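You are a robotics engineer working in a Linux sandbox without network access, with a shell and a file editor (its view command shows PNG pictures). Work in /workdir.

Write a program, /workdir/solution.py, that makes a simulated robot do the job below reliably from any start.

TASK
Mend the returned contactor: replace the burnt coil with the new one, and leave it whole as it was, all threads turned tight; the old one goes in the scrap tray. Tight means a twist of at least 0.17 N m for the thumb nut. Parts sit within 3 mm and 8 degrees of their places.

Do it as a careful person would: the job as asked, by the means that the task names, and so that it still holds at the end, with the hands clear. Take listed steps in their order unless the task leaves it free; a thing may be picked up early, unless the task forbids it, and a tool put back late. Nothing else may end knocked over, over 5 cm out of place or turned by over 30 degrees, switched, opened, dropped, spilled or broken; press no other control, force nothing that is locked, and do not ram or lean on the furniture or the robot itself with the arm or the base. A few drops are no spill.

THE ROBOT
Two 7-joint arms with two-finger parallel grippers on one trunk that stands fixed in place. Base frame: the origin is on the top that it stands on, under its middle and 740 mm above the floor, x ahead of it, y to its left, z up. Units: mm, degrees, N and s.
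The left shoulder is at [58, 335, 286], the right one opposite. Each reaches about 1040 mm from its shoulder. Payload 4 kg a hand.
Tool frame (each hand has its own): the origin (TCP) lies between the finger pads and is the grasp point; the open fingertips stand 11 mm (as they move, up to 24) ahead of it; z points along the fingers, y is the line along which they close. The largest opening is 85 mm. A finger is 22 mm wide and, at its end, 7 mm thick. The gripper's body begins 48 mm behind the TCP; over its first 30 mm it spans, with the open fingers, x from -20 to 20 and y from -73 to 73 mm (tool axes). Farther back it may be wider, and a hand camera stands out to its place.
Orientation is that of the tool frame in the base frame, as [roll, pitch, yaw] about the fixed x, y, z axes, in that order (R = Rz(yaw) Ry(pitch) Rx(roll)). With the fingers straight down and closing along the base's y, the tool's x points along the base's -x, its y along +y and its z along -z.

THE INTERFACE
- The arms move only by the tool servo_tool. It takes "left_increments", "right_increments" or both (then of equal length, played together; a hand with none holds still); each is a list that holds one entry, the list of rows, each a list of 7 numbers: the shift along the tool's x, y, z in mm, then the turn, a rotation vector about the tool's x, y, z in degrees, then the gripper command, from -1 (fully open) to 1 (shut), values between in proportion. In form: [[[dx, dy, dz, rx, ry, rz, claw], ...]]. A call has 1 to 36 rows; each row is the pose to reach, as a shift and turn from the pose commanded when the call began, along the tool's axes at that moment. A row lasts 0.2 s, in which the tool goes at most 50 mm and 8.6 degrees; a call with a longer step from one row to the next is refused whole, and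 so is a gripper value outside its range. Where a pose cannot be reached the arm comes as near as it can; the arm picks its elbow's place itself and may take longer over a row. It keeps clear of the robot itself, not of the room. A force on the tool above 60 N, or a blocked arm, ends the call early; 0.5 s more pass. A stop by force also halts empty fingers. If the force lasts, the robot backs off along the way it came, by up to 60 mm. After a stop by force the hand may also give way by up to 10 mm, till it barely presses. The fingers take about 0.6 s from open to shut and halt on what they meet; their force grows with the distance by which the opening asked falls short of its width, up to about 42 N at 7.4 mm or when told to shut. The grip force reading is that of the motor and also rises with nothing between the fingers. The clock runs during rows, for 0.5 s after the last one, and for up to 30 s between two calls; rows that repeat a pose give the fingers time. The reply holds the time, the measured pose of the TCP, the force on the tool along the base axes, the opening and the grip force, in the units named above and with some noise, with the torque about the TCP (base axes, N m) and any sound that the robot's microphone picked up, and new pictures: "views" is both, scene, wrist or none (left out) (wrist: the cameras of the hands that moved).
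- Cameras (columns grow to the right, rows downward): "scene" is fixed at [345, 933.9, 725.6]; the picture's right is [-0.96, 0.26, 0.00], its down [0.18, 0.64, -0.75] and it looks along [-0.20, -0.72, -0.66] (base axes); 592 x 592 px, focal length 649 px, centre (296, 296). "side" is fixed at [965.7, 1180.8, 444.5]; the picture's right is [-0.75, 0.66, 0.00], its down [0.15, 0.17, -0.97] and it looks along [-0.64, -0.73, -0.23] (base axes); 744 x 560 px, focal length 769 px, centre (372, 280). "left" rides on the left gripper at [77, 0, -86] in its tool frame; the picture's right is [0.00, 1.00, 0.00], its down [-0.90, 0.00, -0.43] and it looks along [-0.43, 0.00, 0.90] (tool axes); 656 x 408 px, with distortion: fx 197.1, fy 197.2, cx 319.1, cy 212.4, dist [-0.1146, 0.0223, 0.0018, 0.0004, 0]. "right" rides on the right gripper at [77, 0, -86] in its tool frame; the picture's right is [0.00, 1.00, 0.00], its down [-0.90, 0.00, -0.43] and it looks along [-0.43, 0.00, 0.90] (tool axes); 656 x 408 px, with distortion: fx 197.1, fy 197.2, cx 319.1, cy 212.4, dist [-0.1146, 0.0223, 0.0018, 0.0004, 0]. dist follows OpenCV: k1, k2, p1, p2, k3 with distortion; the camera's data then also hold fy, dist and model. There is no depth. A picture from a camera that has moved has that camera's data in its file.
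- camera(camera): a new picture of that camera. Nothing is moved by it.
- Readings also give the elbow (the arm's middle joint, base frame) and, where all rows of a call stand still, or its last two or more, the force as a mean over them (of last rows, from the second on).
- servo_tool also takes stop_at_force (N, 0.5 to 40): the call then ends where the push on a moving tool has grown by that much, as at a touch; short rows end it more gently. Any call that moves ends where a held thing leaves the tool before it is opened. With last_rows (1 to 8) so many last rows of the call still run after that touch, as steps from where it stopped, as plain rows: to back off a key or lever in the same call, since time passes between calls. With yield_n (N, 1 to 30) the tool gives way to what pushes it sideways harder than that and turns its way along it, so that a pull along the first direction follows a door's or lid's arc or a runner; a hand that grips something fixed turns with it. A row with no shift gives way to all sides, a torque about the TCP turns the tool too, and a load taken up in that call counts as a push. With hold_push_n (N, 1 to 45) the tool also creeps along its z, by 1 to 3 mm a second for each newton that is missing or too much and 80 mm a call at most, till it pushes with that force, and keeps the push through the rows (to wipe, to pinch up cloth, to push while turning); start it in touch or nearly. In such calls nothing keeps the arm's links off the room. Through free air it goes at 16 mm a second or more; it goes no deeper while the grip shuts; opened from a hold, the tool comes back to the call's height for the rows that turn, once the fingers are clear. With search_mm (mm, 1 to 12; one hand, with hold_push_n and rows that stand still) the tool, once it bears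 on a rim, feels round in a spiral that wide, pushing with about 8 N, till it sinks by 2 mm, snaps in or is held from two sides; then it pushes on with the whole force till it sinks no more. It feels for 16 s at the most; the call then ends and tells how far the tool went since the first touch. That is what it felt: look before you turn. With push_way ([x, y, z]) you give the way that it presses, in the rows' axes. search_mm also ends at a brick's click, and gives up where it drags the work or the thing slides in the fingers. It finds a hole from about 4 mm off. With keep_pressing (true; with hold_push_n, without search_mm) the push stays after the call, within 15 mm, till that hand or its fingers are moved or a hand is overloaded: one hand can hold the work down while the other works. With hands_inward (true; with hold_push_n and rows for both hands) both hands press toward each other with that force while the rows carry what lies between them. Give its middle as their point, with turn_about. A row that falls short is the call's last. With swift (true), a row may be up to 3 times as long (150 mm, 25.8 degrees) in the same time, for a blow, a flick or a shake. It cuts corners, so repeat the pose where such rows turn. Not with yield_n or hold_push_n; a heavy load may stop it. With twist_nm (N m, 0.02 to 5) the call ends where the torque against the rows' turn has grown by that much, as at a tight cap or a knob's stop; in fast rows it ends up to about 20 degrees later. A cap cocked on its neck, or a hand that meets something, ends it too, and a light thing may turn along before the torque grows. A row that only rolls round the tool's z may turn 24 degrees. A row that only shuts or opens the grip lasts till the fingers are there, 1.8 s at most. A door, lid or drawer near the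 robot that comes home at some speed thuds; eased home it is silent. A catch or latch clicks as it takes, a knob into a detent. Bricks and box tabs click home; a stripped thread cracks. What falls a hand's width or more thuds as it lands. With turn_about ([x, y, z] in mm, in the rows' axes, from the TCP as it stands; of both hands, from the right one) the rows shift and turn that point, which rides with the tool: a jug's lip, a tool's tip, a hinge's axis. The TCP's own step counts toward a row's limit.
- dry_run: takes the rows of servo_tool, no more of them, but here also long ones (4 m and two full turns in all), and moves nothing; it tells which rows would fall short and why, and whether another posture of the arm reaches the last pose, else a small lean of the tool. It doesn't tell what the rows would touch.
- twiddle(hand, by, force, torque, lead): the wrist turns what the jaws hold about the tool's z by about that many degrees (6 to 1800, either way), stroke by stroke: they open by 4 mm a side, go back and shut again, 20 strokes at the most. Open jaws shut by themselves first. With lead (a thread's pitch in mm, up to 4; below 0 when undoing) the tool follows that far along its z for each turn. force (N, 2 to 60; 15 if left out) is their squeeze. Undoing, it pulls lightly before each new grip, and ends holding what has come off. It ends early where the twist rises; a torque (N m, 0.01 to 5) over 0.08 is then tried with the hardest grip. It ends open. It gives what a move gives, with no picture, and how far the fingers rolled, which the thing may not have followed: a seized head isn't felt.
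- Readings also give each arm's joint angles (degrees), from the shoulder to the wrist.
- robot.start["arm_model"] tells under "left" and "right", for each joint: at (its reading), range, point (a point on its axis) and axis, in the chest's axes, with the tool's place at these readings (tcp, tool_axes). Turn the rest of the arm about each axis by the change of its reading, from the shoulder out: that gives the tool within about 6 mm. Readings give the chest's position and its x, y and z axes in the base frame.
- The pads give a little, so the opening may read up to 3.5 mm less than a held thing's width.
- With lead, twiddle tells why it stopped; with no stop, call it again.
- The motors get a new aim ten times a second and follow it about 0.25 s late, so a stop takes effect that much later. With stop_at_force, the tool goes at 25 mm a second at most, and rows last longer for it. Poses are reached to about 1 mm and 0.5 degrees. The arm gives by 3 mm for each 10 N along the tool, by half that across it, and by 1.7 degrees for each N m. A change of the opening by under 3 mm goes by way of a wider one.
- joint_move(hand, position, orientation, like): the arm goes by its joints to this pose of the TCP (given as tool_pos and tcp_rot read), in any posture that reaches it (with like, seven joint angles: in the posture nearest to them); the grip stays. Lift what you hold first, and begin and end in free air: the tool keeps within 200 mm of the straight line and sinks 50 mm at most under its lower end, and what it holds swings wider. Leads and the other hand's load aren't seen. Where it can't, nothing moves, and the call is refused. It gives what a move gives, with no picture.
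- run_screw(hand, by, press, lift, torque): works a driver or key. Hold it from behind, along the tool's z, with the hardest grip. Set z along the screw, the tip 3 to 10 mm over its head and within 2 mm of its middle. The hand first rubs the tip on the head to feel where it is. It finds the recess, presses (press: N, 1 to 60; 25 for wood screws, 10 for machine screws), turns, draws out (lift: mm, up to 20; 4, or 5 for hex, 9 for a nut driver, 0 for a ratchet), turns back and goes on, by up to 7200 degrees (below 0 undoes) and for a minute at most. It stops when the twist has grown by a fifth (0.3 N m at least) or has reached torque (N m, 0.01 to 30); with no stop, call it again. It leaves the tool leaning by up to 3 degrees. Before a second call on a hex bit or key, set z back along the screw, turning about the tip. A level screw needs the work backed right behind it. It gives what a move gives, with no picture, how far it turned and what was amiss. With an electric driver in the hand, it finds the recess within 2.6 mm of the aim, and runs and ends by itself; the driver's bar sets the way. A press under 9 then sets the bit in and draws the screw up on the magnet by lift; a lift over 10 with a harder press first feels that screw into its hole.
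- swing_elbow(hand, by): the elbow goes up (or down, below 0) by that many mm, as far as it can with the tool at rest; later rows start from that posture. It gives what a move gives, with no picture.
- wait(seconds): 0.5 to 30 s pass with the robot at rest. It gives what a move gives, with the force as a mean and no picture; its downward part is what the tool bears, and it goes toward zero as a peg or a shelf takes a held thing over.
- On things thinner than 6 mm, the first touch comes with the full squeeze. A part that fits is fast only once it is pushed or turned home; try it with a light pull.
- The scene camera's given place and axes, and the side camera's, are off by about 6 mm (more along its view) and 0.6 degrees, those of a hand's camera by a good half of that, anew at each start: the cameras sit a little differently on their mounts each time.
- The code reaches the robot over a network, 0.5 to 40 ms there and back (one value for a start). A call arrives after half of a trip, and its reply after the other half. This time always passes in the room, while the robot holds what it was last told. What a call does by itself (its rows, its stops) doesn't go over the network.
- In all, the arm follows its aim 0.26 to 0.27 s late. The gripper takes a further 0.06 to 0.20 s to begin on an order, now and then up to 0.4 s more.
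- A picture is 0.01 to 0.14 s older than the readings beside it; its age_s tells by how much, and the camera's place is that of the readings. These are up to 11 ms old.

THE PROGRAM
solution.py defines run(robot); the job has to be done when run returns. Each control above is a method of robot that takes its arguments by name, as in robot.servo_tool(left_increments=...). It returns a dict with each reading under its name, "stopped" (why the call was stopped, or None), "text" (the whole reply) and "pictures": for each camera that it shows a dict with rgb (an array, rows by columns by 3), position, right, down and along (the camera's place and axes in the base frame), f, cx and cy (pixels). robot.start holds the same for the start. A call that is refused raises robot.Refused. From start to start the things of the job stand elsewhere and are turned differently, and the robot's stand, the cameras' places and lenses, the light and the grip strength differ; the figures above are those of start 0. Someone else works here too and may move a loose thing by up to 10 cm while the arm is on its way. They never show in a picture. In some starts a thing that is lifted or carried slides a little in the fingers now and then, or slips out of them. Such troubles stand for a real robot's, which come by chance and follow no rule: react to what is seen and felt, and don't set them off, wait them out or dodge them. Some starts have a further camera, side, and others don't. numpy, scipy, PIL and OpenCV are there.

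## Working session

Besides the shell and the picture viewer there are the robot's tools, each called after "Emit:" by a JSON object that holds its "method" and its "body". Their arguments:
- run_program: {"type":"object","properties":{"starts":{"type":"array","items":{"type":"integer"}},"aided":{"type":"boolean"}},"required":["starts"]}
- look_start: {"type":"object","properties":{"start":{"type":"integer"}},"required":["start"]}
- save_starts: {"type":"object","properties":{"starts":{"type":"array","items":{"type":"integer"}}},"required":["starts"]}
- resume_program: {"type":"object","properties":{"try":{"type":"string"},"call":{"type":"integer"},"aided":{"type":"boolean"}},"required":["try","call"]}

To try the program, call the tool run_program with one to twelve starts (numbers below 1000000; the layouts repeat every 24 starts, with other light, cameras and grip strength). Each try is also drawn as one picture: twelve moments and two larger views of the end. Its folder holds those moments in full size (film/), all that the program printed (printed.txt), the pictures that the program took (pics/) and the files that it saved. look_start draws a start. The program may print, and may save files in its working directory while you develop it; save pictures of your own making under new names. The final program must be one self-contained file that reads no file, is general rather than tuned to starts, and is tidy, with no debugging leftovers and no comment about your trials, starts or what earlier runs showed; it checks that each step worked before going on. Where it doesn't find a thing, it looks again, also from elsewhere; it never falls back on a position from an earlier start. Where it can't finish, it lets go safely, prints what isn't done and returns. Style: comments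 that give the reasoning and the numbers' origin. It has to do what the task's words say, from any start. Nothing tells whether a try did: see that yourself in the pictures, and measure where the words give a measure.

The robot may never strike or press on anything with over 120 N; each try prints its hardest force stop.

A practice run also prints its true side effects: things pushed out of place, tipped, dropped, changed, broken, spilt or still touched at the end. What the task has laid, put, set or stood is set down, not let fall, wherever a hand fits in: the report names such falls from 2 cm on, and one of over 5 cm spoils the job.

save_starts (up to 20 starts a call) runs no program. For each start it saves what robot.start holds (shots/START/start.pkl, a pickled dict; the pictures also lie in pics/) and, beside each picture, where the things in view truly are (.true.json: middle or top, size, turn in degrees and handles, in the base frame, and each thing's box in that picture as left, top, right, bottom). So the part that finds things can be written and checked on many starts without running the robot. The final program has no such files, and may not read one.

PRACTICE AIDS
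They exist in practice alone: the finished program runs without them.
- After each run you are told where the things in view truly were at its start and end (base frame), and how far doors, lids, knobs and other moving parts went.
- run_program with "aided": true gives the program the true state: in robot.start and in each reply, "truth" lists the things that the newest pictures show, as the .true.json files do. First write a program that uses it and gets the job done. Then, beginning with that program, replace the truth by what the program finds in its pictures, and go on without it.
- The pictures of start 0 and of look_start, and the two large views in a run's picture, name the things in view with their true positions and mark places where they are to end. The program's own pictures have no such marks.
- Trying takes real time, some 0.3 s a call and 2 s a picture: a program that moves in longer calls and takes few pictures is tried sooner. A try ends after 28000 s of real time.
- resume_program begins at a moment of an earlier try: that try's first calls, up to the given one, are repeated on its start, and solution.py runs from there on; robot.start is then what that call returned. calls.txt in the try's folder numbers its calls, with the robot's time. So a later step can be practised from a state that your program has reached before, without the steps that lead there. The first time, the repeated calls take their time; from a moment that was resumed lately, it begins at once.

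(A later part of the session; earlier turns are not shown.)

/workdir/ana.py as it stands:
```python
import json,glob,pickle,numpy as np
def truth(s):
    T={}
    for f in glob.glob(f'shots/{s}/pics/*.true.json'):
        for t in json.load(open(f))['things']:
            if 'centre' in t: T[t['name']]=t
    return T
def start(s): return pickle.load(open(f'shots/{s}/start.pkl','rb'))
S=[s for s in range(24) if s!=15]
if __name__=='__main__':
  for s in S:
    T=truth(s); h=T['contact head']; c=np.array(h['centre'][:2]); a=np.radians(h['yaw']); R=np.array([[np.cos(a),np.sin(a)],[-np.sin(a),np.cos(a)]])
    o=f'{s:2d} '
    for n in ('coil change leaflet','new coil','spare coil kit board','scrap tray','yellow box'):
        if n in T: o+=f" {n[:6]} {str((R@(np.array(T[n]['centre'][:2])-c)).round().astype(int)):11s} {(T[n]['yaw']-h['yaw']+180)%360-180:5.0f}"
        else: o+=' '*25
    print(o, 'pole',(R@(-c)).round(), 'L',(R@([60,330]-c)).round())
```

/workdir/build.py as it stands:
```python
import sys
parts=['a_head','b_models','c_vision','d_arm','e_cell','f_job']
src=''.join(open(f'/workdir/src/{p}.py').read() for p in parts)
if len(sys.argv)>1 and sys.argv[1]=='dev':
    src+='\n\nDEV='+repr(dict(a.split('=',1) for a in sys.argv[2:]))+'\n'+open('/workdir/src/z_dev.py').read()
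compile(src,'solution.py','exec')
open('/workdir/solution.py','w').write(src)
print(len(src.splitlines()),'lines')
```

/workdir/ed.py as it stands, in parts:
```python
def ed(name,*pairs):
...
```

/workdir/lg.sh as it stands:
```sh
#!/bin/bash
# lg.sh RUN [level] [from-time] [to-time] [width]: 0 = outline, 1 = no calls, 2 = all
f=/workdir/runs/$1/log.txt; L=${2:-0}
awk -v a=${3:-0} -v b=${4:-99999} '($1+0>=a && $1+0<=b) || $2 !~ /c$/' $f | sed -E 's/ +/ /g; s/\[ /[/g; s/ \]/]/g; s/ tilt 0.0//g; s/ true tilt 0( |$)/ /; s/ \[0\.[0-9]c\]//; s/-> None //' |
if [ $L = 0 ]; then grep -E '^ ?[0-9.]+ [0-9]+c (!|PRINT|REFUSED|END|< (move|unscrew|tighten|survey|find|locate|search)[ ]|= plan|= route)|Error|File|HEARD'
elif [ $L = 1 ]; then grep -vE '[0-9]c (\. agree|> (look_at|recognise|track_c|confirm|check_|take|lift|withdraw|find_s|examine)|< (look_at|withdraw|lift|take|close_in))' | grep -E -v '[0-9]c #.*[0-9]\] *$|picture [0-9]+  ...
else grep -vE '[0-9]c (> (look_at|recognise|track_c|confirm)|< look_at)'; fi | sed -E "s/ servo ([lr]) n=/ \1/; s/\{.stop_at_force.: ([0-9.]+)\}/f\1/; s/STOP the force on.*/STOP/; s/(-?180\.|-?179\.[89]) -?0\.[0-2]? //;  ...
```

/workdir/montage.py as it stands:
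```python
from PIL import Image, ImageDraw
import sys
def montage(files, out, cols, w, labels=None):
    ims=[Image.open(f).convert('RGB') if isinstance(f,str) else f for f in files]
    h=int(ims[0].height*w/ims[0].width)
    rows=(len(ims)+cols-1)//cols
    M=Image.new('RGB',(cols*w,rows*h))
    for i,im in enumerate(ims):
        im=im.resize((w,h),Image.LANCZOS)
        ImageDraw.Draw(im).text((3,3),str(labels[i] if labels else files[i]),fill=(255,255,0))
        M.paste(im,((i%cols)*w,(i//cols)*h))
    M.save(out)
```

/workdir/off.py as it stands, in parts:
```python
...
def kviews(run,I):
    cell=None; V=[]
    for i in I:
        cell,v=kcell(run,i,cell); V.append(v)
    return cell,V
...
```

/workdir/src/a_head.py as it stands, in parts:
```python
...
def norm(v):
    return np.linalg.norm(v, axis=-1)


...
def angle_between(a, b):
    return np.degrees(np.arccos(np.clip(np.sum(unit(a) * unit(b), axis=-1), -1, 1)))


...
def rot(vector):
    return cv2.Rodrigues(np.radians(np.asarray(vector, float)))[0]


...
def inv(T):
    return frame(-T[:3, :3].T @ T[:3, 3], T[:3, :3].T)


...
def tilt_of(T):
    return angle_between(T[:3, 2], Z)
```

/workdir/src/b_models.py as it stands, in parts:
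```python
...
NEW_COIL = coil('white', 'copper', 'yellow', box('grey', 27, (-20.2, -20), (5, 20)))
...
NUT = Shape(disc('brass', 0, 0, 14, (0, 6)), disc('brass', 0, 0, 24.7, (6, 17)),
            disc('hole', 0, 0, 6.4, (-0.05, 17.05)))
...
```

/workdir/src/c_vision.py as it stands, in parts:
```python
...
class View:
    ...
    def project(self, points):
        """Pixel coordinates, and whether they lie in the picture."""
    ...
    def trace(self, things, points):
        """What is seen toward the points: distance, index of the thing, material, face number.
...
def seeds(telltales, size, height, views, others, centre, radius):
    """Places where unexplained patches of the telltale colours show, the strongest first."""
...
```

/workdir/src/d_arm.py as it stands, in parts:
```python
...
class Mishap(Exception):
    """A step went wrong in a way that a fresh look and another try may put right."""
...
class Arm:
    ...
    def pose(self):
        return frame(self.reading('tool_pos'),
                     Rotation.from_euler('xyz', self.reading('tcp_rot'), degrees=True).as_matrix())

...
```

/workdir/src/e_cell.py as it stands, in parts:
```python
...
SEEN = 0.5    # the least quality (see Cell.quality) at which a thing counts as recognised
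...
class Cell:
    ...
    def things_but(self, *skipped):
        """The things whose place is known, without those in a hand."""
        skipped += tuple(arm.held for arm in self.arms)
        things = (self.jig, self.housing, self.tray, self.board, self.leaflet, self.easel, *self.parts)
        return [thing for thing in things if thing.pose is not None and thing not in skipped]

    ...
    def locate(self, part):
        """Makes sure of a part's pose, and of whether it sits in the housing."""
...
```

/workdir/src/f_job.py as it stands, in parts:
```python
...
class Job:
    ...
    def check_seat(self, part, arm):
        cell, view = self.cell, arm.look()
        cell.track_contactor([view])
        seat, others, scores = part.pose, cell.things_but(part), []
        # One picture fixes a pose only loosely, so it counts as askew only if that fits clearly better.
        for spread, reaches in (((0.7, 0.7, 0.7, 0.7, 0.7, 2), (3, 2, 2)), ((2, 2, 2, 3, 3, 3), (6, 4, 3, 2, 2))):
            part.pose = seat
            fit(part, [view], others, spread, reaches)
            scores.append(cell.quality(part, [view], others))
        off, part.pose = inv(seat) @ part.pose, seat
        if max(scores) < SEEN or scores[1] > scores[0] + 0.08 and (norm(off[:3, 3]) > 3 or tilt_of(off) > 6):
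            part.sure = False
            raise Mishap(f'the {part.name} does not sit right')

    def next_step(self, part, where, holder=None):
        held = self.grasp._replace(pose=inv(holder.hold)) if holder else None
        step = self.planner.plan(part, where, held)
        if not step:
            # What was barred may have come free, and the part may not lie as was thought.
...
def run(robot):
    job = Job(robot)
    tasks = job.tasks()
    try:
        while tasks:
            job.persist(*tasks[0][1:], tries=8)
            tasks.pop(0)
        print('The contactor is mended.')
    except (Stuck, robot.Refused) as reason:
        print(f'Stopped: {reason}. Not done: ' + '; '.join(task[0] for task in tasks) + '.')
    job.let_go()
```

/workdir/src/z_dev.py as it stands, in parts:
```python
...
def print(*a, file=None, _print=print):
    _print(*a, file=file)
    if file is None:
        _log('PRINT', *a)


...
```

```bash
cd /workdir; cat ed.py; python3 - <<'E'
from ed import ed
ed('f_job', '''        if max(scores) < SEEN or scores[1] > scores[0] + 0.08 and (norm(off[:3, 3]) > 3 or tilt_of(off) > 6):
            part.sure = False
            raise Mishap(f'the {part.name} does not sit right')
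''', '''        if max(scores) < SEEN or scores[1] > scores[0] + 0.08 and (norm(off[:3, 3]) > 3 or tilt_of(off) > 6):
            part.sure = False
            cell.locate(part)
            turns = [angle_between(part.pose[:3, 0], seat[:3, :3] @ rot(turn * Z) @ X) for turn in range(0, 360, part.symmetry)]
            if part.fitted is None or norm((part.pose - seat)[:3, 3]) > 2.5 or part.shape is not NUT and min(turns) > 6:
                raise Mishap(f'the {part.name} does not sit right')
            part.pose, part.fitted = seat, inv(cell.housing.pose) @ seat
''')
ed('f_job', 'tasks[0][1:], tries=8)', 'tasks[0][1:], tries=12)')
E
python3 build.py dev limit=2400; df -h /workdir | tail -1; du -sh runs
```

```text
def ed(name,*pairs):
    p=f'/workdir/src/{name}.py'; s=open(p).read()
    for a,b in zip(pairs[::2],pairs[1::2]):
        if '…' in a:
            i0,i1=a.split('…'); assert s.count(i0)==1,(s.count(i0),i0); i=s.index(i0); j=s.index(i1,i+len(i0)); s=s[:i]+b+s[j:]
        else:
            assert s.count(a)==1,(s.count(a),a); s=s.replace(a,b)
    open(p,'w').write(s)
2337 lines
/dev/vda        252G  3.0G   79G   4% /
1.5G	runs
```

Emit:
{"method": "run_program", "body": {"starts": [2,5,9,12,17,21,22,23], "aided": true}}

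```text
start 2: the program ran to its end; ended at 1257 s after 578 calls; force stops 0; side effects: none; picture: runs/028_start2/film.png
truly, at the start (base frame, mm): new coil middle [153.0, -420.0, 21.0], turned 103.0 degrees; contact head middle [60.0, -175.0, 79.0], turned 90.0 degrees; thumb nut middle [60.0, -209.0, 110.0], turned 90.0 degrees; thumb nut middle [60.0, -141.0, 110.0], turned 90.0 degrees; burnt coil middle [62.0, -175.0, 42.0], turned 90.0 degrees; scrap tray top [51.0, 156.0, 4.0], turned 65.0 degrees; spare coil kit board middle [137.0, -503.0, 4.0], turned 108.0 degrees
truly, at the end (base frame, mm): new coil middle [61.0, -174.0, 42.0], turned 89.0 degrees; contact head middle [60.0, -175.0, 79.0], turned 89.0 degrees; thumb nut middle [59.0, -209.0, 110.0], turned -80.0 degrees; thumb nut middle [60.0, -141.0, 110.0], turned 169.0 degrees; burnt coil middle [53.0, 150.0, 21.0], turned 120.0 degrees; scrap tray top [51.0, 156.0, 4.0], turned 65.0 degrees; magnet housing middle [60.0, -175.0, 62.0], turned 89.0 degrees; repair jig middle [60.0, -175.0, 9.0], turned 90.0 degrees; coil change leaflet middle [-225.0, -208.0, 133.0], turned 105.0 degrees; spare coil kit board middle [137.0, -503.0, 4.0], turned 108.0 degrees; scrap tray middle [51.0, 156.0, 15.0], turned 65.0 degrees
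Trying again: a part slipped out of the fingers.
Trying again: the left arm fell short of a pose.
Trying again: the left arm fell short of a pose.
Trying again: the left arm fell short of a pose.
Trying again: the left arm fell short of a pose.
Trying again: the thumb nut has shifted in the fingers.
Trying again: the left arm fell short of a pose.
The contactor is mended.

start 5: the program ran to its end; ended at 1336 s after 613 calls; force stops 0; side effects: none; picture: runs/028_start5/film.png
truly, at the start (base frame, mm): new coil middle [209.0, -444.0, 17.0], turned 90.0 degrees; contact head middle [60.0, -175.0, 79.0], turned 90.0 degrees; thumb nut middle [60.0, -209.0, 110.0], turned 90.0 degrees; thumb nut middle [60.0, -141.0, 110.0], turned 90.0 degrees; burnt coil middle [61.0, -175.0, 42.0], turned 90.0 degrees; scrap tray top [134.0, 86.0, 4.0], turned 97.0 degrees; spare coil kit board middle [81.0, -517.0, 4.0], turned 125.0 degrees
truly, at the end (base frame, mm): new coil middle [61.0, -176.0, 42.0], turned 89.0 degrees; contact head middle [60.0, -176.0, 79.0], turned 89.0 degrees; thumb nut middle [59.0, -210.0, 110.0], turned -104.0 degrees; thumb nut middle [60.0, -142.0, 110.0], turned 12.0 degrees; burnt coil middle [135.0, 86.0, 21.0], turned -30.0 degrees; scrap tray top [134.0, 86.0, 4.0], turned 97.0 degrees; magnet housing middle [60.0, -176.0, 62.0], turned 89.0 degrees; repair jig middle [60.0, -175.0, 9.0], turned 90.0 degrees; coil change leaflet middle [-193.0, -302.0, 133.0], turned 102.0 degrees; scrap tray middle [134.0, 86.0, 15.0], turned 97.0 degrees; spare coil kit board middle [81.0, -517.0, 4.0], turned 125.0 degrees
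Trying again: the left arm fell short of a pose.
Trying again: the left arm fell short of a pose.
Trying again: the left arm fell short of a pose.
Trying again: the left arm fell short of a pose.
The contactor is mended.

start 9: the program ran to its end; ended at 1334 s after 543 calls; force stops 6, the hardest at 73 N; side effects: none; picture: runs/028_start9/film.png
truly, at the start (base frame, mm): new coil middle [390.0, 566.0, 17.0], turned 53.0 degrees; contact head middle [364.0, 378.0, 79.0], turned -135.0 degrees; thumb nut middle [388.0, 402.0, 110.0], turned -135.0 degrees; thumb nut middle [340.0, 354.0, 110.0], turned -135.0 degrees; burnt coil middle [363.0, 379.0, 42.0], turned -135.0 degrees; scrap tray top [126.0, 114.0, 4.0], turned -130.0 degrees; spare coil kit board middle [541.0, 593.0, 4.0], turned -133.0 degrees; coil change leaflet middle [522.0, 225.0, 133.0], turned -122.0 degrees; magnet housing middle [364.0, 378.0, 62.0], turned -135.0 degrees; repair jig middle [364.0, 378.0, 9.0], turned -135.0 degrees; scrap tray middle [126.0, 114.0, 15.0], turned -130.0 degrees; yellow box middle [138.0, -74.0, 8.0], turned -134.0 degrees
truly, at the end (base frame, mm): new coil middle [363.0, 380.0, 42.0], turned -136.0 degrees; contact head middle [364.0, 379.0, 79.0], turned -136.0 degrees; thumb nut middle [388.0, 402.0, 110.0], turned 155.0 degrees; thumb nut middle [340.0, 355.0, 110.0], turned 116.0 degrees; burnt coil middle [127.0, 108.0, 21.0], turned 104.0 degrees; scrap tray top [126.0, 114.0, 4.0], turned -130.0 degrees; magnet housing middle [364.0, 378.0, 62.0], turned -136.0 degrees; repair jig middle [364.0, 378.0, 9.0], turned -135.0 degrees; coil change leaflet middle [522.0, 225.0, 133.0], turned -122.0 degrees; spare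 coil kit board middle [541.0, 593.0, 4.0], turned -133.0 degrees
Trying again: the right arm was stopped on its way.
Trying again: the right arm was stopped on its way.
Trying again: the head is not where it was.
Trying again: the right arm was stopped on its way.
Trying again: the right arm was stopped on its way.
Trying again: the right arm was stopped on its way.
Trying again: the right arm was stopped on its way.
Trying again: the right arm was stopped on its way.
Trying again: the right arm was stopped on its way.
Trying again: the right arm was stopped on its way.
The contactor is mended.

start 12: the program ran to its end; ended at 1807 s after 663 calls; force stops 9, the hardest at 80 N; side effects: none; picture: runs/028_start12/film.png
truly, at the start (base frame, mm): new coil middle [253.0, 442.0, 17.0], turned 149.0 degrees; contact head middle [329.0, 343.0, 79.0], turned -135.0 degrees; thumb nut middle [353.0, 367.0, 110.0], turned -135.0 degrees; thumb nut middle [305.0, 319.0, 110.0], turned -135.0 degrees; burnt coil middle [328.0, 344.0, 42.0], turned -135.0 degrees; scrap tray top [98.0, 117.0, 4.0], turned -120.0 degrees; spare coil kit board middle [486.0, 620.0, 4.0], turned -174.0 degrees; coil change leaflet middle [518.0, 147.0, 133.0], turned -126.0 degrees; magnet housing middle [329.0, 343.0, 62.0], turned -135.0 degrees; repair jig middle [329.0, 343.0, 9.0], turned -135.0 degrees; scrap tray middle [98.0, 117.0, 15.0], turned -120.0 degrees
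truly, at the end (base frame, mm): new coil middle [253.0, 442.0, 17.0], turned 149.0 degrees; contact head middle [329.0, 343.0, 79.0], turned -135.0 degrees; thumb nut middle [353.0, 367.0, 110.0], turned -135.0 degrees; thumb nut middle [305.0, 319.0, 110.0], turned -135.0 degrees; burnt coil middle [328.0, 344.0, 42.0], turned -135.0 degrees; scrap tray top [98.0, 117.0, 4.0], turned -120.0 degrees; yellow box middle [103.0, -110.0, 8.0], turned -134.0 degrees; scrap tray middle [98.0, 117.0, 15.0], turned -120.0 degrees; coil change leaflet middle [518.0, 147.0, 133.0], turned -126.0 degrees
Trying again: the right arm was stopped on its way.
Trying again: the right arm was stopped on its way.
Trying again: the right arm was stopped on its way.
Trying again: the right arm was stopped on its way.
Trying again: the right arm was stopped on its way.
Trying again: the right arm was stopped on its way.
Trying again: the right arm was stopped on its way.
Trying again: the right arm was stopped on its way.
Trying again: the right arm was stopped on its way.
Trying again: the right arm was stopped on its way.
Trying again: the right arm was stopped on its way.
Trying again: the right arm was stopped on its way.
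Stopped: the right arm was stopped on its way. Not done: find the new coil; undo a thumb nut; lay the nut aside; undo a thumb nut; lay the nut aside; lift off the head; lift out the armature; put the burnt coil in the scrap tray; fit the new coil; fit the armature; fit the head; put on and tighten a thumb nut; put on and tighten a thumb nut.

start 17: the program ran to its end; ended at 929 s after 409 calls; force stops 0; side effects: none; picture: runs/028_start17/film.png
truly, at the start (base frame, mm): new coil middle [508.0, 543.0, 25.0], turned 143.0 degrees; contact head middle [294.0, 378.0, 79.0], turned -135.0 degrees; thumb nut middle [318.0, 402.0, 110.0], turned -135.0 degrees; thumb nut middle [269.0, 354.0, 110.0], turned -135.0 degrees; burnt coil middle [292.0, 379.0, 42.0], turned -135.0 degrees; scrap tray top [57.0, 149.0, 4.0], turned -132.0 degrees; spare coil kit board middle [476.0, 587.0, 4.0], turned -132.0 degrees; coil change leaflet middle [503.0, 168.0, 133.0], turned -129.0 degrees; magnet housing middle [294.0, 378.0, 62.0], turned -135.0 degrees; repair jig middle [294.0, 378.0, 9.0], turned -135.0 degrees
truly, at the end (base frame, mm): new coil middle [292.0, 380.0, 42.0], turned -136.0 degrees; contact head middle [294.0, 379.0, 79.0], turned -136.0 degrees; thumb nut middle [318.0, 402.0, 110.0], turned 117.0 degrees; thumb nut middle [269.0, 355.0, 110.0], turned 94.0 degrees; burnt coil middle [64.0, 122.0, 21.0], turned 136.0 degrees; scrap tray top [57.0, 149.0, 4.0], turned -132.0 degrees; magnet housing middle [293.0, 379.0, 62.0], turned -136.0 degrees; repair jig middle [294.0, 379.0, 9.0], turned -135.0 degrees; coil change leaflet middle [503.0, 168.0, 133.0], turned -129.0 degrees; spare coil kit board middle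 [476.0, 587.0, 4.0], turned -132.0 degrees; scrap tray middle [57.0, 149.0, 15.0], turned -132.0 degrees
Trying again: a part slipped out of the fingers.
The contactor is mended.

start 21: the program ran to its end; ended at 770 s after 331 calls; force stops 0; side effects: none; picture: runs/028_start21/film.png
truly, at the start (base frame, mm): new coil middle [153.0, 371.0, 17.0], turned -68.0 degrees; contact head middle [140.0, 175.0, 79.0], turned -90.0 degrees; thumb nut middle [140.0, 209.0, 110.0], turned -90.0 degrees; thumb nut middle [140.0, 141.0, 110.0], turned -90.0 degrees; burnt coil middle [138.0, 175.0, 42.0], turned -90.0 degrees; scrap tray top [92.0, -148.0, 4.0], turned -95.0 degrees; coil change leaflet middle [444.0, 202.0, 133.0], turned -81.0 degrees; magnet housing middle [140.0, 175.0, 62.0], turned -90.0 degrees; repair jig middle [140.0, 175.0, 9.0], turned -90.0 degrees
truly, at the end (base frame, mm): new coil middle [106.0, 271.0, 29.0], turned -144.0 degrees; sprung armature middle [199.0, -4.0, 21.0], turned -90.0 degrees; contact head middle [299.0, -105.0, 23.0], turned -120.0 degrees; thumb nut middle [280.0, 155.0, 9.0], turned -6.0 degrees; thumb nut middle [280.0, 55.0, 9.0], turned 126.0 degrees; burnt coil middle [93.0, -132.0, 21.0], turned -120.0 degrees; scrap tray top [92.0, -148.0, 4.0], turned -95.0 degrees; magnet housing middle [140.0, 175.0, 62.0], turned -90.0 degrees; repair jig middle [140.0, 175.0, 9.0], turned -90.0 degrees; scrap tray middle [92.0, -148.0, 15.0], turned -95.0 degrees; coil change leaflet middle [444.0, 202.0, 133.0], turned -81.0 degrees; spare coil kit board middle [63.0, 505.0, 4.0], turned -86.0 degrees
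Trying again: the new coil is not where it was.
Trying again: the right arm fell short of a pose.
Trying again: the right arm fell short of a pose.
Trying again: the right arm fell short of a pose.
Trying again: a part slipped out of the fingers.
Trying again: there is no way to move the new coil.
Trying again: there is no way to move the new coil.
Trying again: there is no way to move the new coil.
Trying again: there is no way to move the new coil.
Trying again: there is no way to move the new coil.
Trying again: there is no way to move the new coil.
Trying again: there is no way to move the new coil.
Stopped: there is no way to move the new coil. Not done: fit the new coil; fit the armature; fit the head; put on and tighten a thumb nut; put on and tighten a thumb nut.

start 22: the program ran to its end; ended at 910 s after 396 calls; force stops 0; side effects: none; picture: runs/028_start22/film.png
truly, at the start (base frame, mm): new coil middle [248.0, 491.0, 17.0], turned -118.0 degrees; contact head middle [140.0, 175.0, 79.0], turned -90.0 degrees; thumb nut middle [140.0, 209.0, 110.0], turned -90.0 degrees; thumb nut middle [140.0, 141.0, 110.0], turned -90.0 degrees; burnt coil middle [138.0, 175.0, 42.0], turned -90.0 degrees; scrap tray top [70.0, -173.0, 4.0], turned -114.0 degrees; coil change leaflet middle [366.0, 76.0, 133.0], turned -76.0 degrees; magnet housing middle [140.0, 175.0, 62.0], turned -90.0 degrees; repair jig middle [140.0, 175.0, 9.0], turned -90.0 degrees
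truly, at the end (base frame, mm): new coil middle [139.0, 174.0, 42.0], turned -91.0 degrees; contact head middle [140.0, 174.0, 79.0], turned -91.0 degrees; thumb nut middle [140.0, 208.0, 110.0], turned 61.0 degrees; thumb nut middle [140.0, 140.0, 110.0], turned 126.0 degrees; burnt coil middle [72.0, -169.0, 21.0], turned -121.0 degrees; scrap tray top [70.0, -173.0, 4.0], turned -114.0 degrees; magnet housing middle [140.0, 174.0, 62.0], turned -91.0 degrees; repair jig middle [140.0, 175.0, 9.0], turned -90.0 degrees; coil change leaflet middle [366.0, 76.0, 133.0], turned -76.0 degrees; spare coil kit board middle [56.0, 483.0, 4.0], turned -110.0 degrees
The contactor is mended.

start 23: the program ran to its end; ended at 831 s after 364 calls; force stops 0; side effects: none; picture: runs/028_start23/film.png
truly, at the start (base frame, mm): new coil middle [605.0, 508.0, 21.0], turned -69.0 degrees; contact head middle [364.0, 378.0, 79.0], turned -135.0 degrees; thumb nut middle [388.0, 402.0, 110.0], turned -135.0 degrees; thumb nut middle [340.0, 354.0, 110.0], turned -135.0 degrees; burnt coil middle [363.0, 379.0, 42.0], turned -135.0 degrees; scrap tray top [115.0, 125.0, 4.0], turned -125.0 degrees; coil change leaflet middle [504.0, 140.0, 133.0], turned -121.0 degrees; magnet housing middle [364.0, 378.0, 62.0], turned -135.0 degrees; repair jig middle [364.0, 378.0, 9.0], turned -135.0 degrees; spare coil kit board middle [531.0, 560.0, 4.0], turned -151.0 degrees; scrap tray middle [115.0, 125.0, 15.0], turned -125.0 degrees; yellow box middle [138.0, -74.0, 8.0], turned -134.0 degrees
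truly, at the end (base frame, mm): new coil middle [363.0, 379.0, 42.0], turned -135.0 degrees; contact head middle [364.0, 378.0, 79.0], turned -135.0 degrees; thumb nut middle [388.0, 403.0, 110.0], turned 95.0 degrees; thumb nut middle [340.0, 355.0, 110.0], turned 95.0 degrees; burnt coil middle [116.0, 120.0, 21.0], turned 104.0 degrees; scrap tray top [115.0, 125.0, 4.0], turned -125.0 degrees; magnet housing middle [364.0, 379.0, 62.0], turned -135.0 degrees; repair jig middle [364.0, 378.0, 9.0], turned -135.0 degrees; spare coil kit board middle [531.0, 560.0, 4.0], turned -151.0 degrees; coil change leaflet middle [504.0, 140.0, 133.0], turned -121.0 degrees
The contactor is mended.
```

```bash
cd /workdir; grep -n "STOP" runs/028_start12/log.txt | head -5 | cut -c1-330; ./lg.sh 028_start12 2 0 130 230 | grep -v "agree" | tail -50
```

```text
565: 482.6   127c         #159 servo r n=29 [-554.6  466.4    3.9   -0.4   -0.3  149.2]  -> [ 371.7 -295.6  103.3] [172.9  -4.8 -12.6] F [-0.3  0.1 -2. ] T 0.02 w 85.2 0.1 q [ 56 131  33   7] el129 STOP stopped in row 3 (right hand): the force on the to  
619: 529.1   134c       #173 servo r n=25 [-687.1  218.9   -1.7   -0.2    0.4  144.2]  -> [ 428.1 -246.7  381.2] [179.9  -0.3  13.3] F [0.2 0.7 0.2] T 0.01 w 85.2 0.1 q [16 84 88  3] el8 STOP stopped in row 8 (right hand): the force on the to  
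1117: 864.0   196c       #301 servo r n=36 [-736.2   32.   125.3   -0.    -0.3   13.3]  -> [ 426.  -254.1  383.6] [178.   -3.5  17.5] F [-1.3  1.   1.4] T 0.01 w 84.7 0.0 q [15 87 84  6] el4 STOP stopped in row 5 (right hand): the force on the to  
1545:1138.0   237c       #412 servo r n=36 [-738.6  -17.5  115.3   -1.9   -2.8   17. ]  -> [ 422.8 -254.6  387.7] [-178.5   -6.1   20.1] F [-3.6  3.7  3. ] T -0.15 w 84.8 0.0 q [14 89 82 12] el4 STOP stopped in row 5 (right hand): the arm was blocked  
2083:1517.0   302c       #552 servo r n=36 [-739.5  -48.1   85.4   -4.5   -5.2   19.8]  -> [ 421.4 -254.2  393.7] [-176.   -11.2   22.1] F [-3.4  2.9  4. ] T -0.11 w 84.7 0.1 q [14 92 79 18] el6 STOP stopped in row 5 (right hand): the arm was blocked  
 43.2 9c #17 l16 [-75.8 -117.7 0. -0. 0. -90.] -> [329.3 342.9 332.2] [149.9] F [0.1 0.1 -0.1] T -0.06 w 85.3 0.2 q [-6 107 78 -146] el3 
 43.2 9c #18 picture 12 left
 43.2 9c > find_surroundings()
 43.2 12c = candidates(scrap tray, views[0, 3, 4, 5, 6, 7, 8, 9, 10, 11, 12], list11, [328.6 343. 62.], 620) -> 21.00@[100.5 105.8]/60 2.00@[231.9 985.]/120 -8.79@[316.3 384.7]/20
 43.2 13c = candidates(board, views[0, 3, 4, 5, 6, 7, 8, 9, 10, 11, 12], list11, [328.6 343. 62.], 620) -> 18.12@[486.1 610.2]/100 -1.31@[199.4 998.1]/40 -3.10@[-175.9 270.8]/140
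 43.2 17c = candidates(new coil, views[0, 3, 4, 5, 6, 7, 8, 9, 10, 11, 12], list11, [328.6 343. 62.], 620) -> 4.24@[101.7 -106.]/-40 1.90@[236.2 949.1]/114 0.37@[184.3 122.9]/-106 -0.57@[127.1 77.4]/66 -1.92@[22.6 62.2]/-140 -3.06
 43.2 17c leaflet: c=[490.2 169.6 130.5] yaw -121.8 tilt 62.0 | err [-27.8 22.6 -2.5] dyaw 4.2 
 43.2 17c scrap tray: c=[98.4 115.8 15.] yaw 59.9 | err [0.4 -1.2 -0.] dyaw 179.9 
 43.2 17c board: c=[484.8 620.8 4.] yaw -173.3 | err [-1.2 0.8 0.] dyaw 0.7 
 43.2 17c new coil: c=[102.7 -104.9 15.6] yaw -40.0 tilt 180.0 | err [-150.3 -546.9 -2.4] dyaw 171.0 
 43.2 17c < find_surroundings [7.6c]
 54.1 17c #19 l13 [-58.8 37.9 165.] -> [399.1 346.6 167.1] [149.8] F [0.8 -0.4 -0.2] T 0.0 w 85.3 0.0 q [-8 118 47 -150] el21 
 54.1 17c #20 picture 13 left
 57.1 17c #21 l12 [-58.8 37.9 0. 0. -0. 60.] -> [468.3 350. 167.3] [90.] F [-0.1 -0.6 0.6] T -0.03 w 85.3 0.1 q [-21 105 52 -98] el53 
 57.1 17c #22 picture 14 left
 61.9 17c #23 l21 [-4.9 -99.9 0. -0. 0. 150.] -> [367.6 345.1 167.] [-60.1] F [-1. -0.3 0.2] T 0.0 w 85.3 0.0 q [-66 122 51 30] el141 
 64.4 17c #24 l10 [-18.3 35.6 -0. -0. 0. 60.] -> [327.8 343.5 166.8] [-119.8] F [-0.3 -0.7 0.] T -0.02 w 85.3 0.1 q [-88 128 58 73] el225 
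 64.4 17c #25 picture 15 left
 67.0 17c #26 swing l n=0 {'by': 300} -> [327.8 343.4 166.4] [-119.8] F [0.5 -0.2 0.9] T 0.04 w 85.3 0.1 q [-39 128 44 113] el43 SHORT 
 69.2 17c #27 l8 [-75.5 -118.8 -0.4 -0.1 0. 0.2] -> [469. 348.5 166.4] [-120.3] F [-0.1 1.1 -0.2] T 0.01 w 85.3 0.1 q [-34 105 54 105] el84 
 69.2 17c #28 picture 16 left
 69.2 18c < track_contactor housing: c=[328.3 342.7 62.] yaw -135.0 | err [-0.7 -0.3 0.] dyaw -0.0
 69.2 19c < track_contactor housing: c=[328.6 342.6 62.] yaw -135.0 | err [-0.4 -0.4 0.] dyaw 0.0
 69.2 19c < survey housing: c=[328.7 342.6 62.] yaw -135.0 | err [-0.3 -0.4 0.] dyaw 0.0 [18.5c]
 69.2 19c > find(new coil)
 69.2 19c > examine(new coil, [102.7 -104.9 15.6], list11)
 77.0 20c #29 r21 [-72.9 156.1 -3. -0.7 2.1 -146.2] -> [122.4 -61.4 372.6] [178.2 0.1 87.1] F [-0.6 0.4 -0.6] T -0.02 w 85.2 0.0 q [10 100 86 7] el15 
 82.6 20c #30 r25 [-215.6 -312. -15.8 1.4 1.2 -77.9] -> [-200.2 -261.3 382.1] [164.9] F [0.5 0.1 -1.3] T -0.02 w 85.2 0.1 q [-38 98 88 7] el35 
 85.0 20c #31 joint r n=0 {'position': [-200.2, -261.3, 382.1], 'orientation': [180.0, 0.0, 164.9], 'like': [165.0, -6.0, 0.0, 98.7, 0.0, 87.3, -0.0]} -> [-199.9 -261.4 382.2] [164.9] F [0.3 -0.5 -0.4] T 0.0 w 85.2 0.1 q [-6 98 88
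 92.0 20c #32 l32 [576.7 89.3 76.4 0. -0. 120.] -> [102.1 -105. 90.6] [119.9] F [-0.6 -0.8 0.3] T 0.02 w 85.3 0.0 q [-54 104 54 115] el183 
 92.0 20c #33 picture 17 left
 94.5 20c #34 swing l n=0 {'by': 300} -> [102.3 -104.6 90.5] [119.9] F [0.2 -0.4 0.] T 0.01 w 85.3 0.0 q [-5 106 41 152] el20 SHORT 
 100.6 20c #35 l28 [-0.4 0.2 -0.1 -0.1 -0.1 -120.1] -> [101.9 -104.2 90.7] [-120.2] F [-1.1 -0.2 0.3] T -0.02 w 85.3 0.1 q [26 106 44 56] el69 
 100.6 20c #36 picture 18 left
 106.0 20c #37 l24 [56.9 -40.7 0. -0. 0. -150.] -> [108. -174.8 91.] [29.6] F [-0.3 -0.5 0.9] T -0.01 w 85.3 0.1 q [40 92 56 -86] el118 
 106.0 20c #38 picture 19 left
 106.0 25c < recognise -> [[104.1 -104.8 30.7] yaw -44.2 tilt 164.0, 0.28] [5.0c]
 106.0 25c < examine -> False new coil: c=[102.7 -104.9 15.6] yaw -40.0 tilt 180.0 | err [-150.3 -546.9 -2.4] dyaw 171.0 [6.0c]
 106.0 25c > search(new coil)
 112.8 25c #39 swing l n=0 {'by': 300} -> [108.1 -174.4 90.7] [29.6] F [-0.1 -0.1 0.3] T 0.01 w 85.3 0.0 q [12 92 49 -106] el32 SHORT 
 112.8 28c = route([-208.8 -598.8 380.] yaw -135.0 tilt 180.0, 250) [2.6c]
 112.8 31c = route([-286.5 -676.6 380.] yaw -135.0 tilt 180.0, 250) [3.1c]
 112.8 35c = route([-364.4 -575.1 380.] yaw -150.0 tilt 180.0, 250) [3.3c]
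 112.8 38c = route([-269.2 -520.1 380.] yaw -150.0 tilt 180.0, 250) [3.1c]
 127.2 38c #40 l8 [1.4 0.6 -129.3 -0.1 -0.1 -30.4] -> [109.8 -174.3 220.6] [60.] F [-0.2 0.4 0.1] T 0.0 w 85.3 0.0 q [22 82 69 -134] el46 
 127.2 41c = route([-208.8 -598.8 380.] yaw -135.0 tilt 180.0, 250) [2.8c]
 127.2 44c = route([-286.5 -676.6 380.] yaw -135.0 tilt 180.0, 250) [3.1c]
 127.2 47c = route([-364.4 -575.1 380.] yaw -150.0 tilt 180.0, 250) [3.3c]
 127.2 50c = route([-269.2 -520.1 380.] yaw -150.0 tilt 180.0, 250) [3.0c]
 127.2 50c #41 picture 20 left
```

View /workdir/runs/028_start12/film.png

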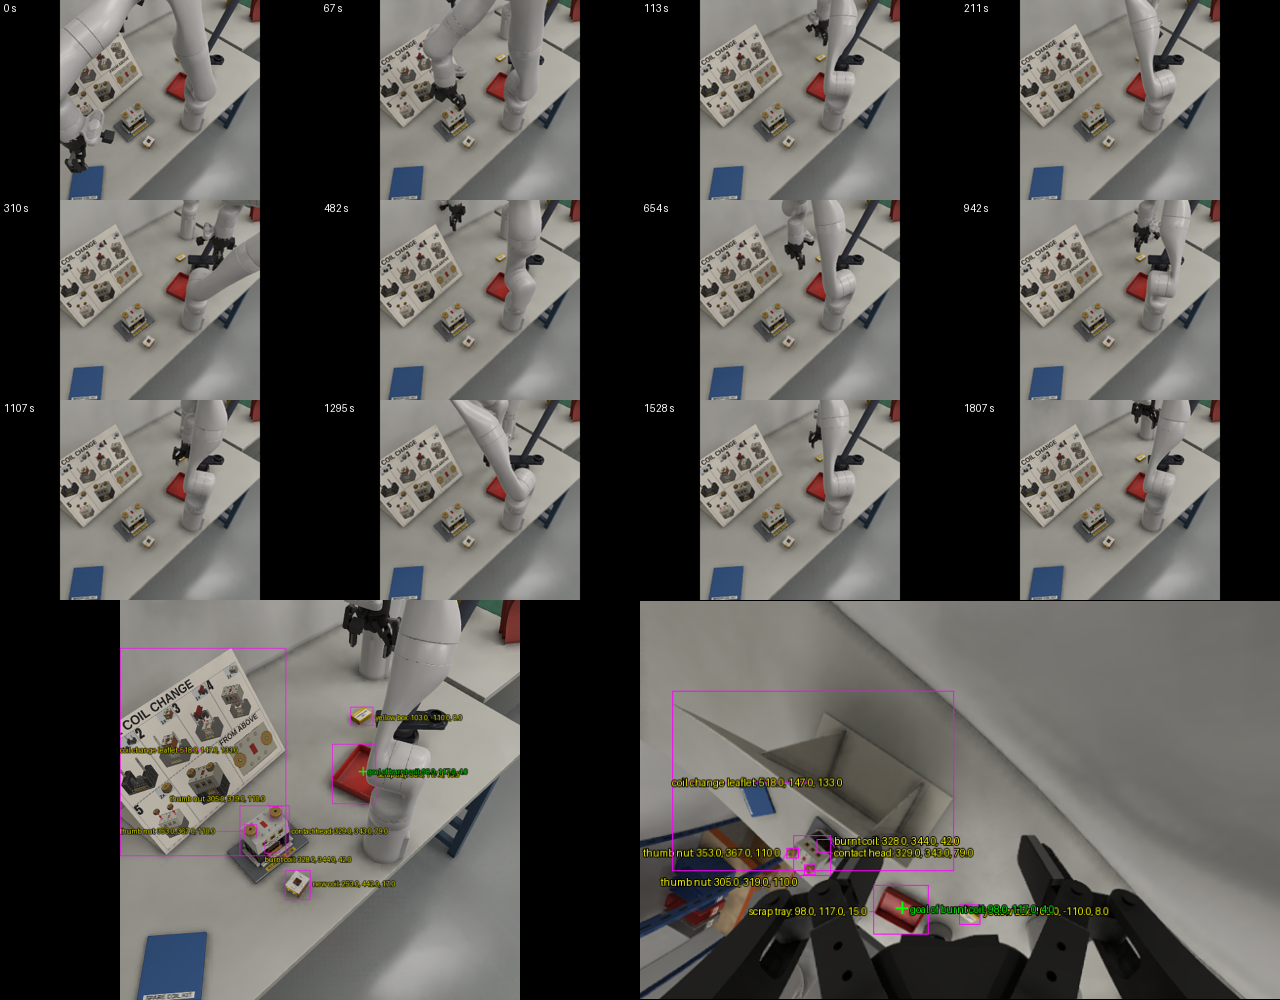

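```bash
cd /workdir; cat off.py; grep -n "STOP" runs/028_start9/log.txt | grep -v "stop_at\|twist" | head -12 | cut -c1-260; grep -n "candidates(new coil" runs/028_start*/log.txt | cut -c1-260 | awk -F: '{c[$1]++; if (c[$1]<=2) print}'
```

```text
import sys,glob,pickle,time
for f in ('a_head','b_models','c_vision','d_arm','e_cell','f_job'): exec(compile(open(f'/workdir/src/{f}.py').read(),f'/workdir/src/{f}.py','exec'))
from montage import *
import ana
np.set_printoptions(precision=1,suppress=True,linewidth=170)
class Fake:
    class Refused(Exception): pass
    def __init__(s,start): s.start=start
if __name__=='__main__':
    st=ana.start(6); print(st.keys()); print(st['arm_model']['left'])
    c=Cell(Fake(st))
    for p in c.parts: print(p.name,len(p.attitudes),[np.round(R[2],2).tolist() for R in p.attitudes], len(resting_attitudes(p.shape)))
    for a in c.arms:
        print(a.shoulder,a.polar(a.aim),a.posture(a.aim[None]),a.reading('joint angles'),a.reading('elbow'),a.joint_points()[3])
def kload(run,i):
    s=pickle.load(open(glob.glob(f'/workdir/runs/{run}/keep')[0]+f'/{i:03d}.pkl','rb')); s['pic']['rgb']=cv2.imdecode(s['pic']['rgb'],1); return s
def kcount(run): return len(glob.glob(f'/workdir/runs/{run}/keep/*.pkl'))
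def kcell(run,i,cell=None):
    """A cell in the state in which picture i was taken, and that view."""
    s=kload(run,i)
    if cell is None:
        ks=[kload(run,k) for k in range(4)]; cell=Cell(Fake({**ks[0]['reply'],'pictures':{k['cam']:k['pic'] for k in ks[::-1] if 'poses' not in k}}))
    cell.reply.update(s['reply'])
    if 'poses' in s:
        for t,(n,p) in zip((cell.jig,cell.housing,cell.tray,cell.board,cell.leaflet,*cell.parts),s['poses']): t.pose=p
        for p,f in zip(cell.parts,s['fitted']): p.fitted=f
        if cell.leaflet.pose is not None: cell.easel.pose=cell.leaflet.pose@frame(R=LEAFLET_LEAN.T)
        for a in cell.arms:
            a.camera.mount,a.camera.stiffness=s['mounts'][a.name]; a.held=None; a.aim=a.pose; a.opening=float(a.reading('grip_width'))
            if a.name in s['held']: a.held,a.hold=cell.parts[s['held'][a.name][0]],s['held'][a.name][1]
    if s['cam'] in('left','right'):
        a=cell.arms[s['cam']=='right']
        cell.robot.camera=lambda camera: {'pictures':{camera:s['pic']}}
        v=a.look(); v.tool=a.pose
    else: v=cell.room_view(s['pic'])
    v.rgb=s['pic']['rgb']; v.truth=s['truth']; v.tag=s['tag']; v.idx=i
    return cell,v
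def kviews(run,I):
    cell=None; V=[]
    for i in I:
        cell,v=kcell(run,i,cell); V.append(v)
    return cell,V
def overlay(v,things,others=(),size=500,centre=None,half=None):
    c=things[0].centre if centre is None else centre
    uv=v.project(c)[0]; h=half or things[0].shape.radius/v.pixel(c)*1.15; k=size/(2*h)
    M=np.array([[k,0,size/2-k*uv[0]],[0,k,size/2-k*uv[1]]])
    im=cv2.warpAffine(v.rgb,M,(size,size),flags=cv2.INTER_CUBIC); im=(255*(im/255.)**.75).astype('u1')
    for th in things:
        p,a,f,px,cl=match_edges(v,th,[t for t in (*things,*others) if t is not th],2)
        for q,r,c_ in zip(v.project(p)[0],f/px,cl):
            q=M[:,:2]@q+M[:,2]; cv2.circle(im,(int(q[0]*16),int(q[1]*16)),24,(0,255,0) if abs(r)<.8 and c_>.4 else (255,0,255),-1,cv2.LINE_AA,4)
    return Image.fromarray(im)
def show(run,I,cols=3,w=520,crop=None):
    ims=[]
    for i in I:
        im=Image.fromarray(kload(run,i)['pic']['rgb'])
        if crop: im=im.crop(crop)
        elif im.size!=(656,408):
            c=Image.new('RGB',(656,408)); im.thumbnail((656,408)); c.paste(im); im=c
        ims.append(im)
    montage(ims,'/workdir/pics/m.png',cols,w,[f"{i} {kload(run,i)['tag']}" for i in I])
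def diff(a,b):
    D=inv(b)@a; return np.r_[D[:3,3],rotvec(D[:3,:3])]
229: 228.8    79c         #67 servo r n=35 [-473.4 -593.4  196.6   11.8    1.5  148. ]  -> [ 399.5 -287.7  249.9] [175.7   6.2  76.4] F [-1.   3.5  1.3] T 0.03 w 85.3 0.0 q [ 72 112  62  78] el88 STOP stopped in row 9 (right hand): the force on the to  
278: 258.7    84c       #77 servo r n=30 [-497.7 -244.2  -97.1    7.7   -4.1  149.3]  -> [ 408.7 -267.7  381.5] [176.8  -2.5  65.6] F [-5.2  6.1  6.1] T 0.71 w 84.5 0.0 q [79 92 83 62] el26 STOP stopped in row 12 (right hand): the force on the t  
1182: 992.8   140c         #376 servo r n=22 [-476.1 -184.9  -30.9   -4.4   -2.8  144.4]  -> [ 399.5 -271.3  389.3] [-179.3   -9.4   51.5] F [-4.4  5.9 -0.8] T -0.23 w 84.3 0.1 q [ 8 93 82 49] el6 STOP stopped in row 5 (right hand): the arm was blocked  
1195: 996.4   140c         #378 servo r n=25 [-517.8 -113.3  -81.9  -16.     1.9  147.7]  -> [ 395.9 -273.3  398.3] [-175.8  -12.1   43.3] F [-0.5  3.1  0.5] T 0.19 w 84.9 0.2 q [10 93 83 45] el6 STOP stopped in row 5 (right hand): the arm was blocked  
1208:1000.0   140c         #380 servo r n=26 [-528.9  -69.6  -93.9  -18.9    4.2  147.4]  -> [ 393.4 -274.9  406.1] [-173.2  -15.2   34. ] F [-1.4  3.7  2. ] T -0.09 w 84.7 0.1 q [11 94 82 40] el13 STOP stopped in row 5 (right hand): the arm was blocked  
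1221:1003.6   140c         #382 servo r n=28 [-535.9   -9.8 -124.1  -24.1    6.4  145.3]  -> [ 392.2 -282.8  414.2] [-172.   -17.9   21.1] F [-0.8  0.2 -0.2] T -0.01 w 84.2 1.3 q [10 97 78 28] el16 STOP stopped in row 5 (right hand): the force on the to  
1234:1007.2   140c         #384 servo r n=30 [-528.6   53.5 -183.2  -27.7    7.3  144.1]  -> [ 387.  -299.8  420.6] [-174.2  -20.1   10.5] F [ 0.2 -0.2  2.3] T -0.01 w 82.8 0.1 q [  6 100  74  16] el18 STOP stopped in row 5 (right hand): the force on the to  
1253:1022.3   140c         #392 servo r n=36 [-530.2  103.5 -162.3  -28.1    4.   144.4]  -> [ 369.4 -339.1  423.3] [-179.   -22.2   -0.6] F [-18.3   4.3  -9.4] T -1.07 w 81.7 0.0 q [  2 103  72   3] el14 STOP stopped in row 6 (right hand): the force on the to
1272:1037.7   140c         #400 servo r n=36 [-487.3  182.4 -163.   -27.9   -2.1  133.8]  -> [ 360.4 -360.8  425.3] [176.3 -24.3  -5.6] F [-3.3 -7.2 -3.3] T 0.3 w 85.1 0.9 q [ -2 105  70  -5] el6 STOP stopped in row 5 (right hand): the force on the to  
runs/028_start12/log.txt:27:  23.6     9c     = candidates(new coil, views[0, 3, 4, 5, 6, 7, 8, 9], list11, [328.6 343.   62. ], 620) -> 1.90@[236.2 949.1]/114 1.32@[340.9 362.3]/-140 0.15@[185.1 122.1]/-106 -0.41@[152.7  56.4]/-120 -1.02@[38.1 73.5]/-46 -2.27
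runs/028_start12/log.txt:53:  43.2    17c     = candidates(new coil, views[0, 3, 4, 5, 6, 7, 8, 9, 10, 11, 12], list11, [328.6 343.   62. ], 620) -> 4.24@[ 101.7 -106. ]/-40 1.90@[236.2 949.1]/114 0.37@[184.3 122.9]/-106 -0.57@[127.1  77.4]/66 -1.92@[22.6 62.2
runs/028_start17/log.txt:27:  23.4     9c     = candidates(new coil, views[0, 3, 4, 5, 6, 7, 8, 9], list11, [292.8 379.3  62. ], 620) -> 6.57@[509.9 541. ]/140 4.23@[ 70.6 -70.5]/-40 -0.70@[124.  158.1]/66 -1.05@[16.  52.9]/-120 -1.88@[ 84.4 230. ]/-140 -2.32@
runs/028_start17/log.txt:53:  43.2    17c     = candidates(new coil, views[0, 3, 4, 5, 6, 7, 8, 9, 10, 11, 12], list11, [292.8 379.3  62. ], 620) -> 12.44@[507.6 543.3]/140 4.61@[ 70.6 -70.5]/-40 -0.33@[142.4 182.5]/40 -1.56@[28.2 53.7]/60 -1.68@[ 84.4 230. ]/
runs/028_start2/log.txt:28:  27.5     9c     = candidates(new coil, views[0, 3, 4, 5, 6, 7, 8, 9], list11, [  59.2 -174.8   62. ], 620) -> 6.59@[ 147.4 -416.6]/100 1.74@[ 689.9 -597.1]/80 1.56@[  62.5 -184.4]/100 1.30@[-95. 298.]/180 -0.06@[34.6 54.2]/60 -1.27
runs/028_start2/log.txt:54:  48.8    16c     = candidates(new coil, views[0, 3, 4, 5, 6, 7, 8, 9, 10, 11, 12], list11, [  59.2 -174.8   62. ], 620) -> 9.34@[ 149.7 -418.1]/100 1.50@[  89.4 -183. ]/-100 1.30@[-95. 298.]/180 -0.62@[ 26.1 254.8]/-80 -0.73@[125.  
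runs/028_start21/log.txt:27:  23.8     9c     = candidates(new coil, views[0, 3, 4, 5, 6, 7, 8, 9], list11, [140.4 175.1  62. ], 620) -> 9.11@[155.7 370.6]/-60 0.99@[ 165.2 -104.4]/-86 0.01@[ 162.9 -149. ]/0 -0.26@[ 159.8 -186.4]/0 -0.50@[ 88.5 -62.3]/-100 -2.
runs/028_start21/log.txt:54:  45.8    17c     = candidates(new coil, views[0, 3, 4, 5, 6, 7, 8, 9, 10, 11, 12], list11, [140.4 175.1  62. ], 620) -> 12.25@[156.5 373. ]/-60 0.61@[ 162.9 -102. ]/-86 -0.20@[ 88.5 -62.3]/-100 -1.03@[ 164.4 -135.8]/0 -1.41@[ 159. 
runs/028_start22/log.txt:28:  26.5     9c     = candidates(new coil, views[0, 3, 4, 5, 6, 7, 8, 9], list11, [140.7 174.5  62. ], 620) -> 6.70@[250.3 489.3]/-120 2.64@[ 304.3 -295.9]/180 0.90@[ 144.  -112.8]/60 0.48@[  94.7 -212.2]/-20 0.16@[  66.9 -110.6]/-120
runs/028_start22/log.txt:54:  46.6    16c     = candidates(new coil, views[0, 3, 4, 5, 6, 7, 8, 9, 10, 11, 12], list11, [140.7 174.5  62. ], 620) -> 10.31@[249.5 489.3]/-120 3.00@[ 301.9 -303. ]/-0 0.55@[ 142.4 -112.8]/60 -0.23@[  98.1 -217. ]/80 -0.77@[  64.6
runs/028_start23/log.txt:27:  23.1    10c     = candidates(new coil, views[0, 3, 4, 5, 6, 7, 8, 9], list11, [364.4 377.1  62. ], 620) -> 6.15@[609.7 505.1]/-80 3.39@[137.5 -75.1]/-40 -0.52@[203.  127.3]/-106 -1.17@[169.1  67.8]/-120 -1.23@[23.8 76.7]/-140 -2.3
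runs/028_start23/log.txt:54:  43.6    18c     = candidates(new coil, views[0, 3, 4, 5, 6, 7, 8, 9, 10, 11, 12], list11, [364.4 377.1  62. ], 620) -> 9.80@[609.7 507.4]/-80 3.66@[137.5 -75.1]/-40 -0.52@[205.3 129.7]/-106 -1.79@[146.6  88.1]/66 -2.03@[ 61.9 101.
runs/028_start5/log.txt:27:  24.1     9c     = candidates(new coil, views[0, 3, 4, 5, 6, 7, 8, 9], list11, [  57.8 -174.8   62. ], 620) -> 7.71@[ 206.5 -444.6]/80 2.80@[-97.2 298.8]/180 1.28@[  61.7 -177.2]/180 0.23@[35.3  6.9]/86 -1.55@[211.   39.8]/-100 -1.8
runs/028_start5/log.txt:53:  45.4    17c     = candidates(new coil, views[0, 3, 4, 5, 6, 7, 8, 9, 10, 11, 12], list11, [  57.8 -174.8   62. ], 620) -> 9.98@[ 206.5 -444.6]/80 2.80@[-97.2 298.8]/180 1.00@[  90.5 -181.9]/0 -0.35@[61.2 19.8]/20 -2.18@[206.1 160.8
runs/028_start9/log.txt:27:  24.4     9c     = candidates(new coil, views[0, 3, 4, 5, 6, 7, 8, 9], list11, [363.9 379.6  62. ], 620) -> 3.91@[141.7 -70.2]/-40 0.98@[353.9 376.4]/-146 -0.66@[22.1 84.6]/-140 -0.86@[216.5 110.4]/-106 -1.40@[146.   64.9]/66 -2.75@
runs/028_start9/log.txt:53:  43.9    17c     = candidates(new coil, views[0, 3, 4, 5, 6, 7, 8, 9, 10, 11, 12], list11, [363.9 379.6  62. ], 620) -> 4.89@[141.7 -69.4]/-40 1.05@[240.6 981.8]/120 -0.85@[181.9 116.4]/66 -2.03@[143.7  67.3]/66 -2.12@[ 34.2 126.1]/
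```

```bash
cd /workdir; cat > t20.py <<'E'
from off import *
for run,true in (('028_start12',(253,442,17)),('028_start9',(390,566,17))):
    cell,V=kviews(run,[0,3,4,5,6,7,8,9,10,11,12])
    ims=[];lab=[]
    for v in V:
        uv,ins=v.project(np.array(true,float))
        own=v.trace(cell.things_but(cell.new_coil),np.array([true],float))[1][0]
        if ins:
            im=Image.fromarray(v.rgb).crop((int(uv[0])-40,int(uv[1])-40,int(uv[0])+40,int(uv[1])+40)).resize((200,200),Image.BICUBIC); ims.append(im); lab.append(f'{v.idx} own{own}')
    montage(ims,f'pics/m{run[-1]}.png',6,200,lab)
    print(seeds(cell.new_coil.telltales,min(NEW_COIL.radius,90),15,V,cell.things_but(cell.new_coil),cell.housing.centre,620)[:15])
a=Image.open('pics/m2.png');b=Image.open('pics/m9.png');c=Image.new('RGB',(1200,a.size[1]+b.size[1]));c.paste(a);c.paste(b,(0,a.size[1]));c.save('pics/m.png')
E
python3 t20.py
```

```text
[[166.6 148.4  15. ]
 [ 46.6  88.4  15. ]
 [117.5  50.2  15. ]
 [243.  960.9  15. ]
 [ 90.3 186.5  15. ]
 [123.  -91.6  15. ]
 [248.4 437.4  15. ]
 [313.8 399.2  15. ]
 [155.7 960.9  15. ]
 [237.5 797.3  15. ]
 [ 46.6 960.9  15. ]
 [357.5 312.   15. ]
 [330.2 960.9  15. ]
 [106.6 748.2  15. ]
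 [324.8 748.2  15. ]]
[[ 147.4  185.    15. ]
 [ 191.   135.9   15. ]
 [ 136.5   54.1   15. ]
 [  60.1  103.2   15. ]
 [ 158.3  -55.    15. ]
 [ 267.3  970.2   15. ]
 [ 398.2  561.2   15. ]
 [ 327.3  397.6   15. ]
 [-256.1  773.9   15. ]
 [ 207.4  910.2   15. ]
 [ 125.6  997.5   15. ]
 [  71.   959.3   15. ]
 [ -59.8  861.1   15. ]
 [-141.6  806.6   15. ]
 [-218.   970.2   15. ]]
```

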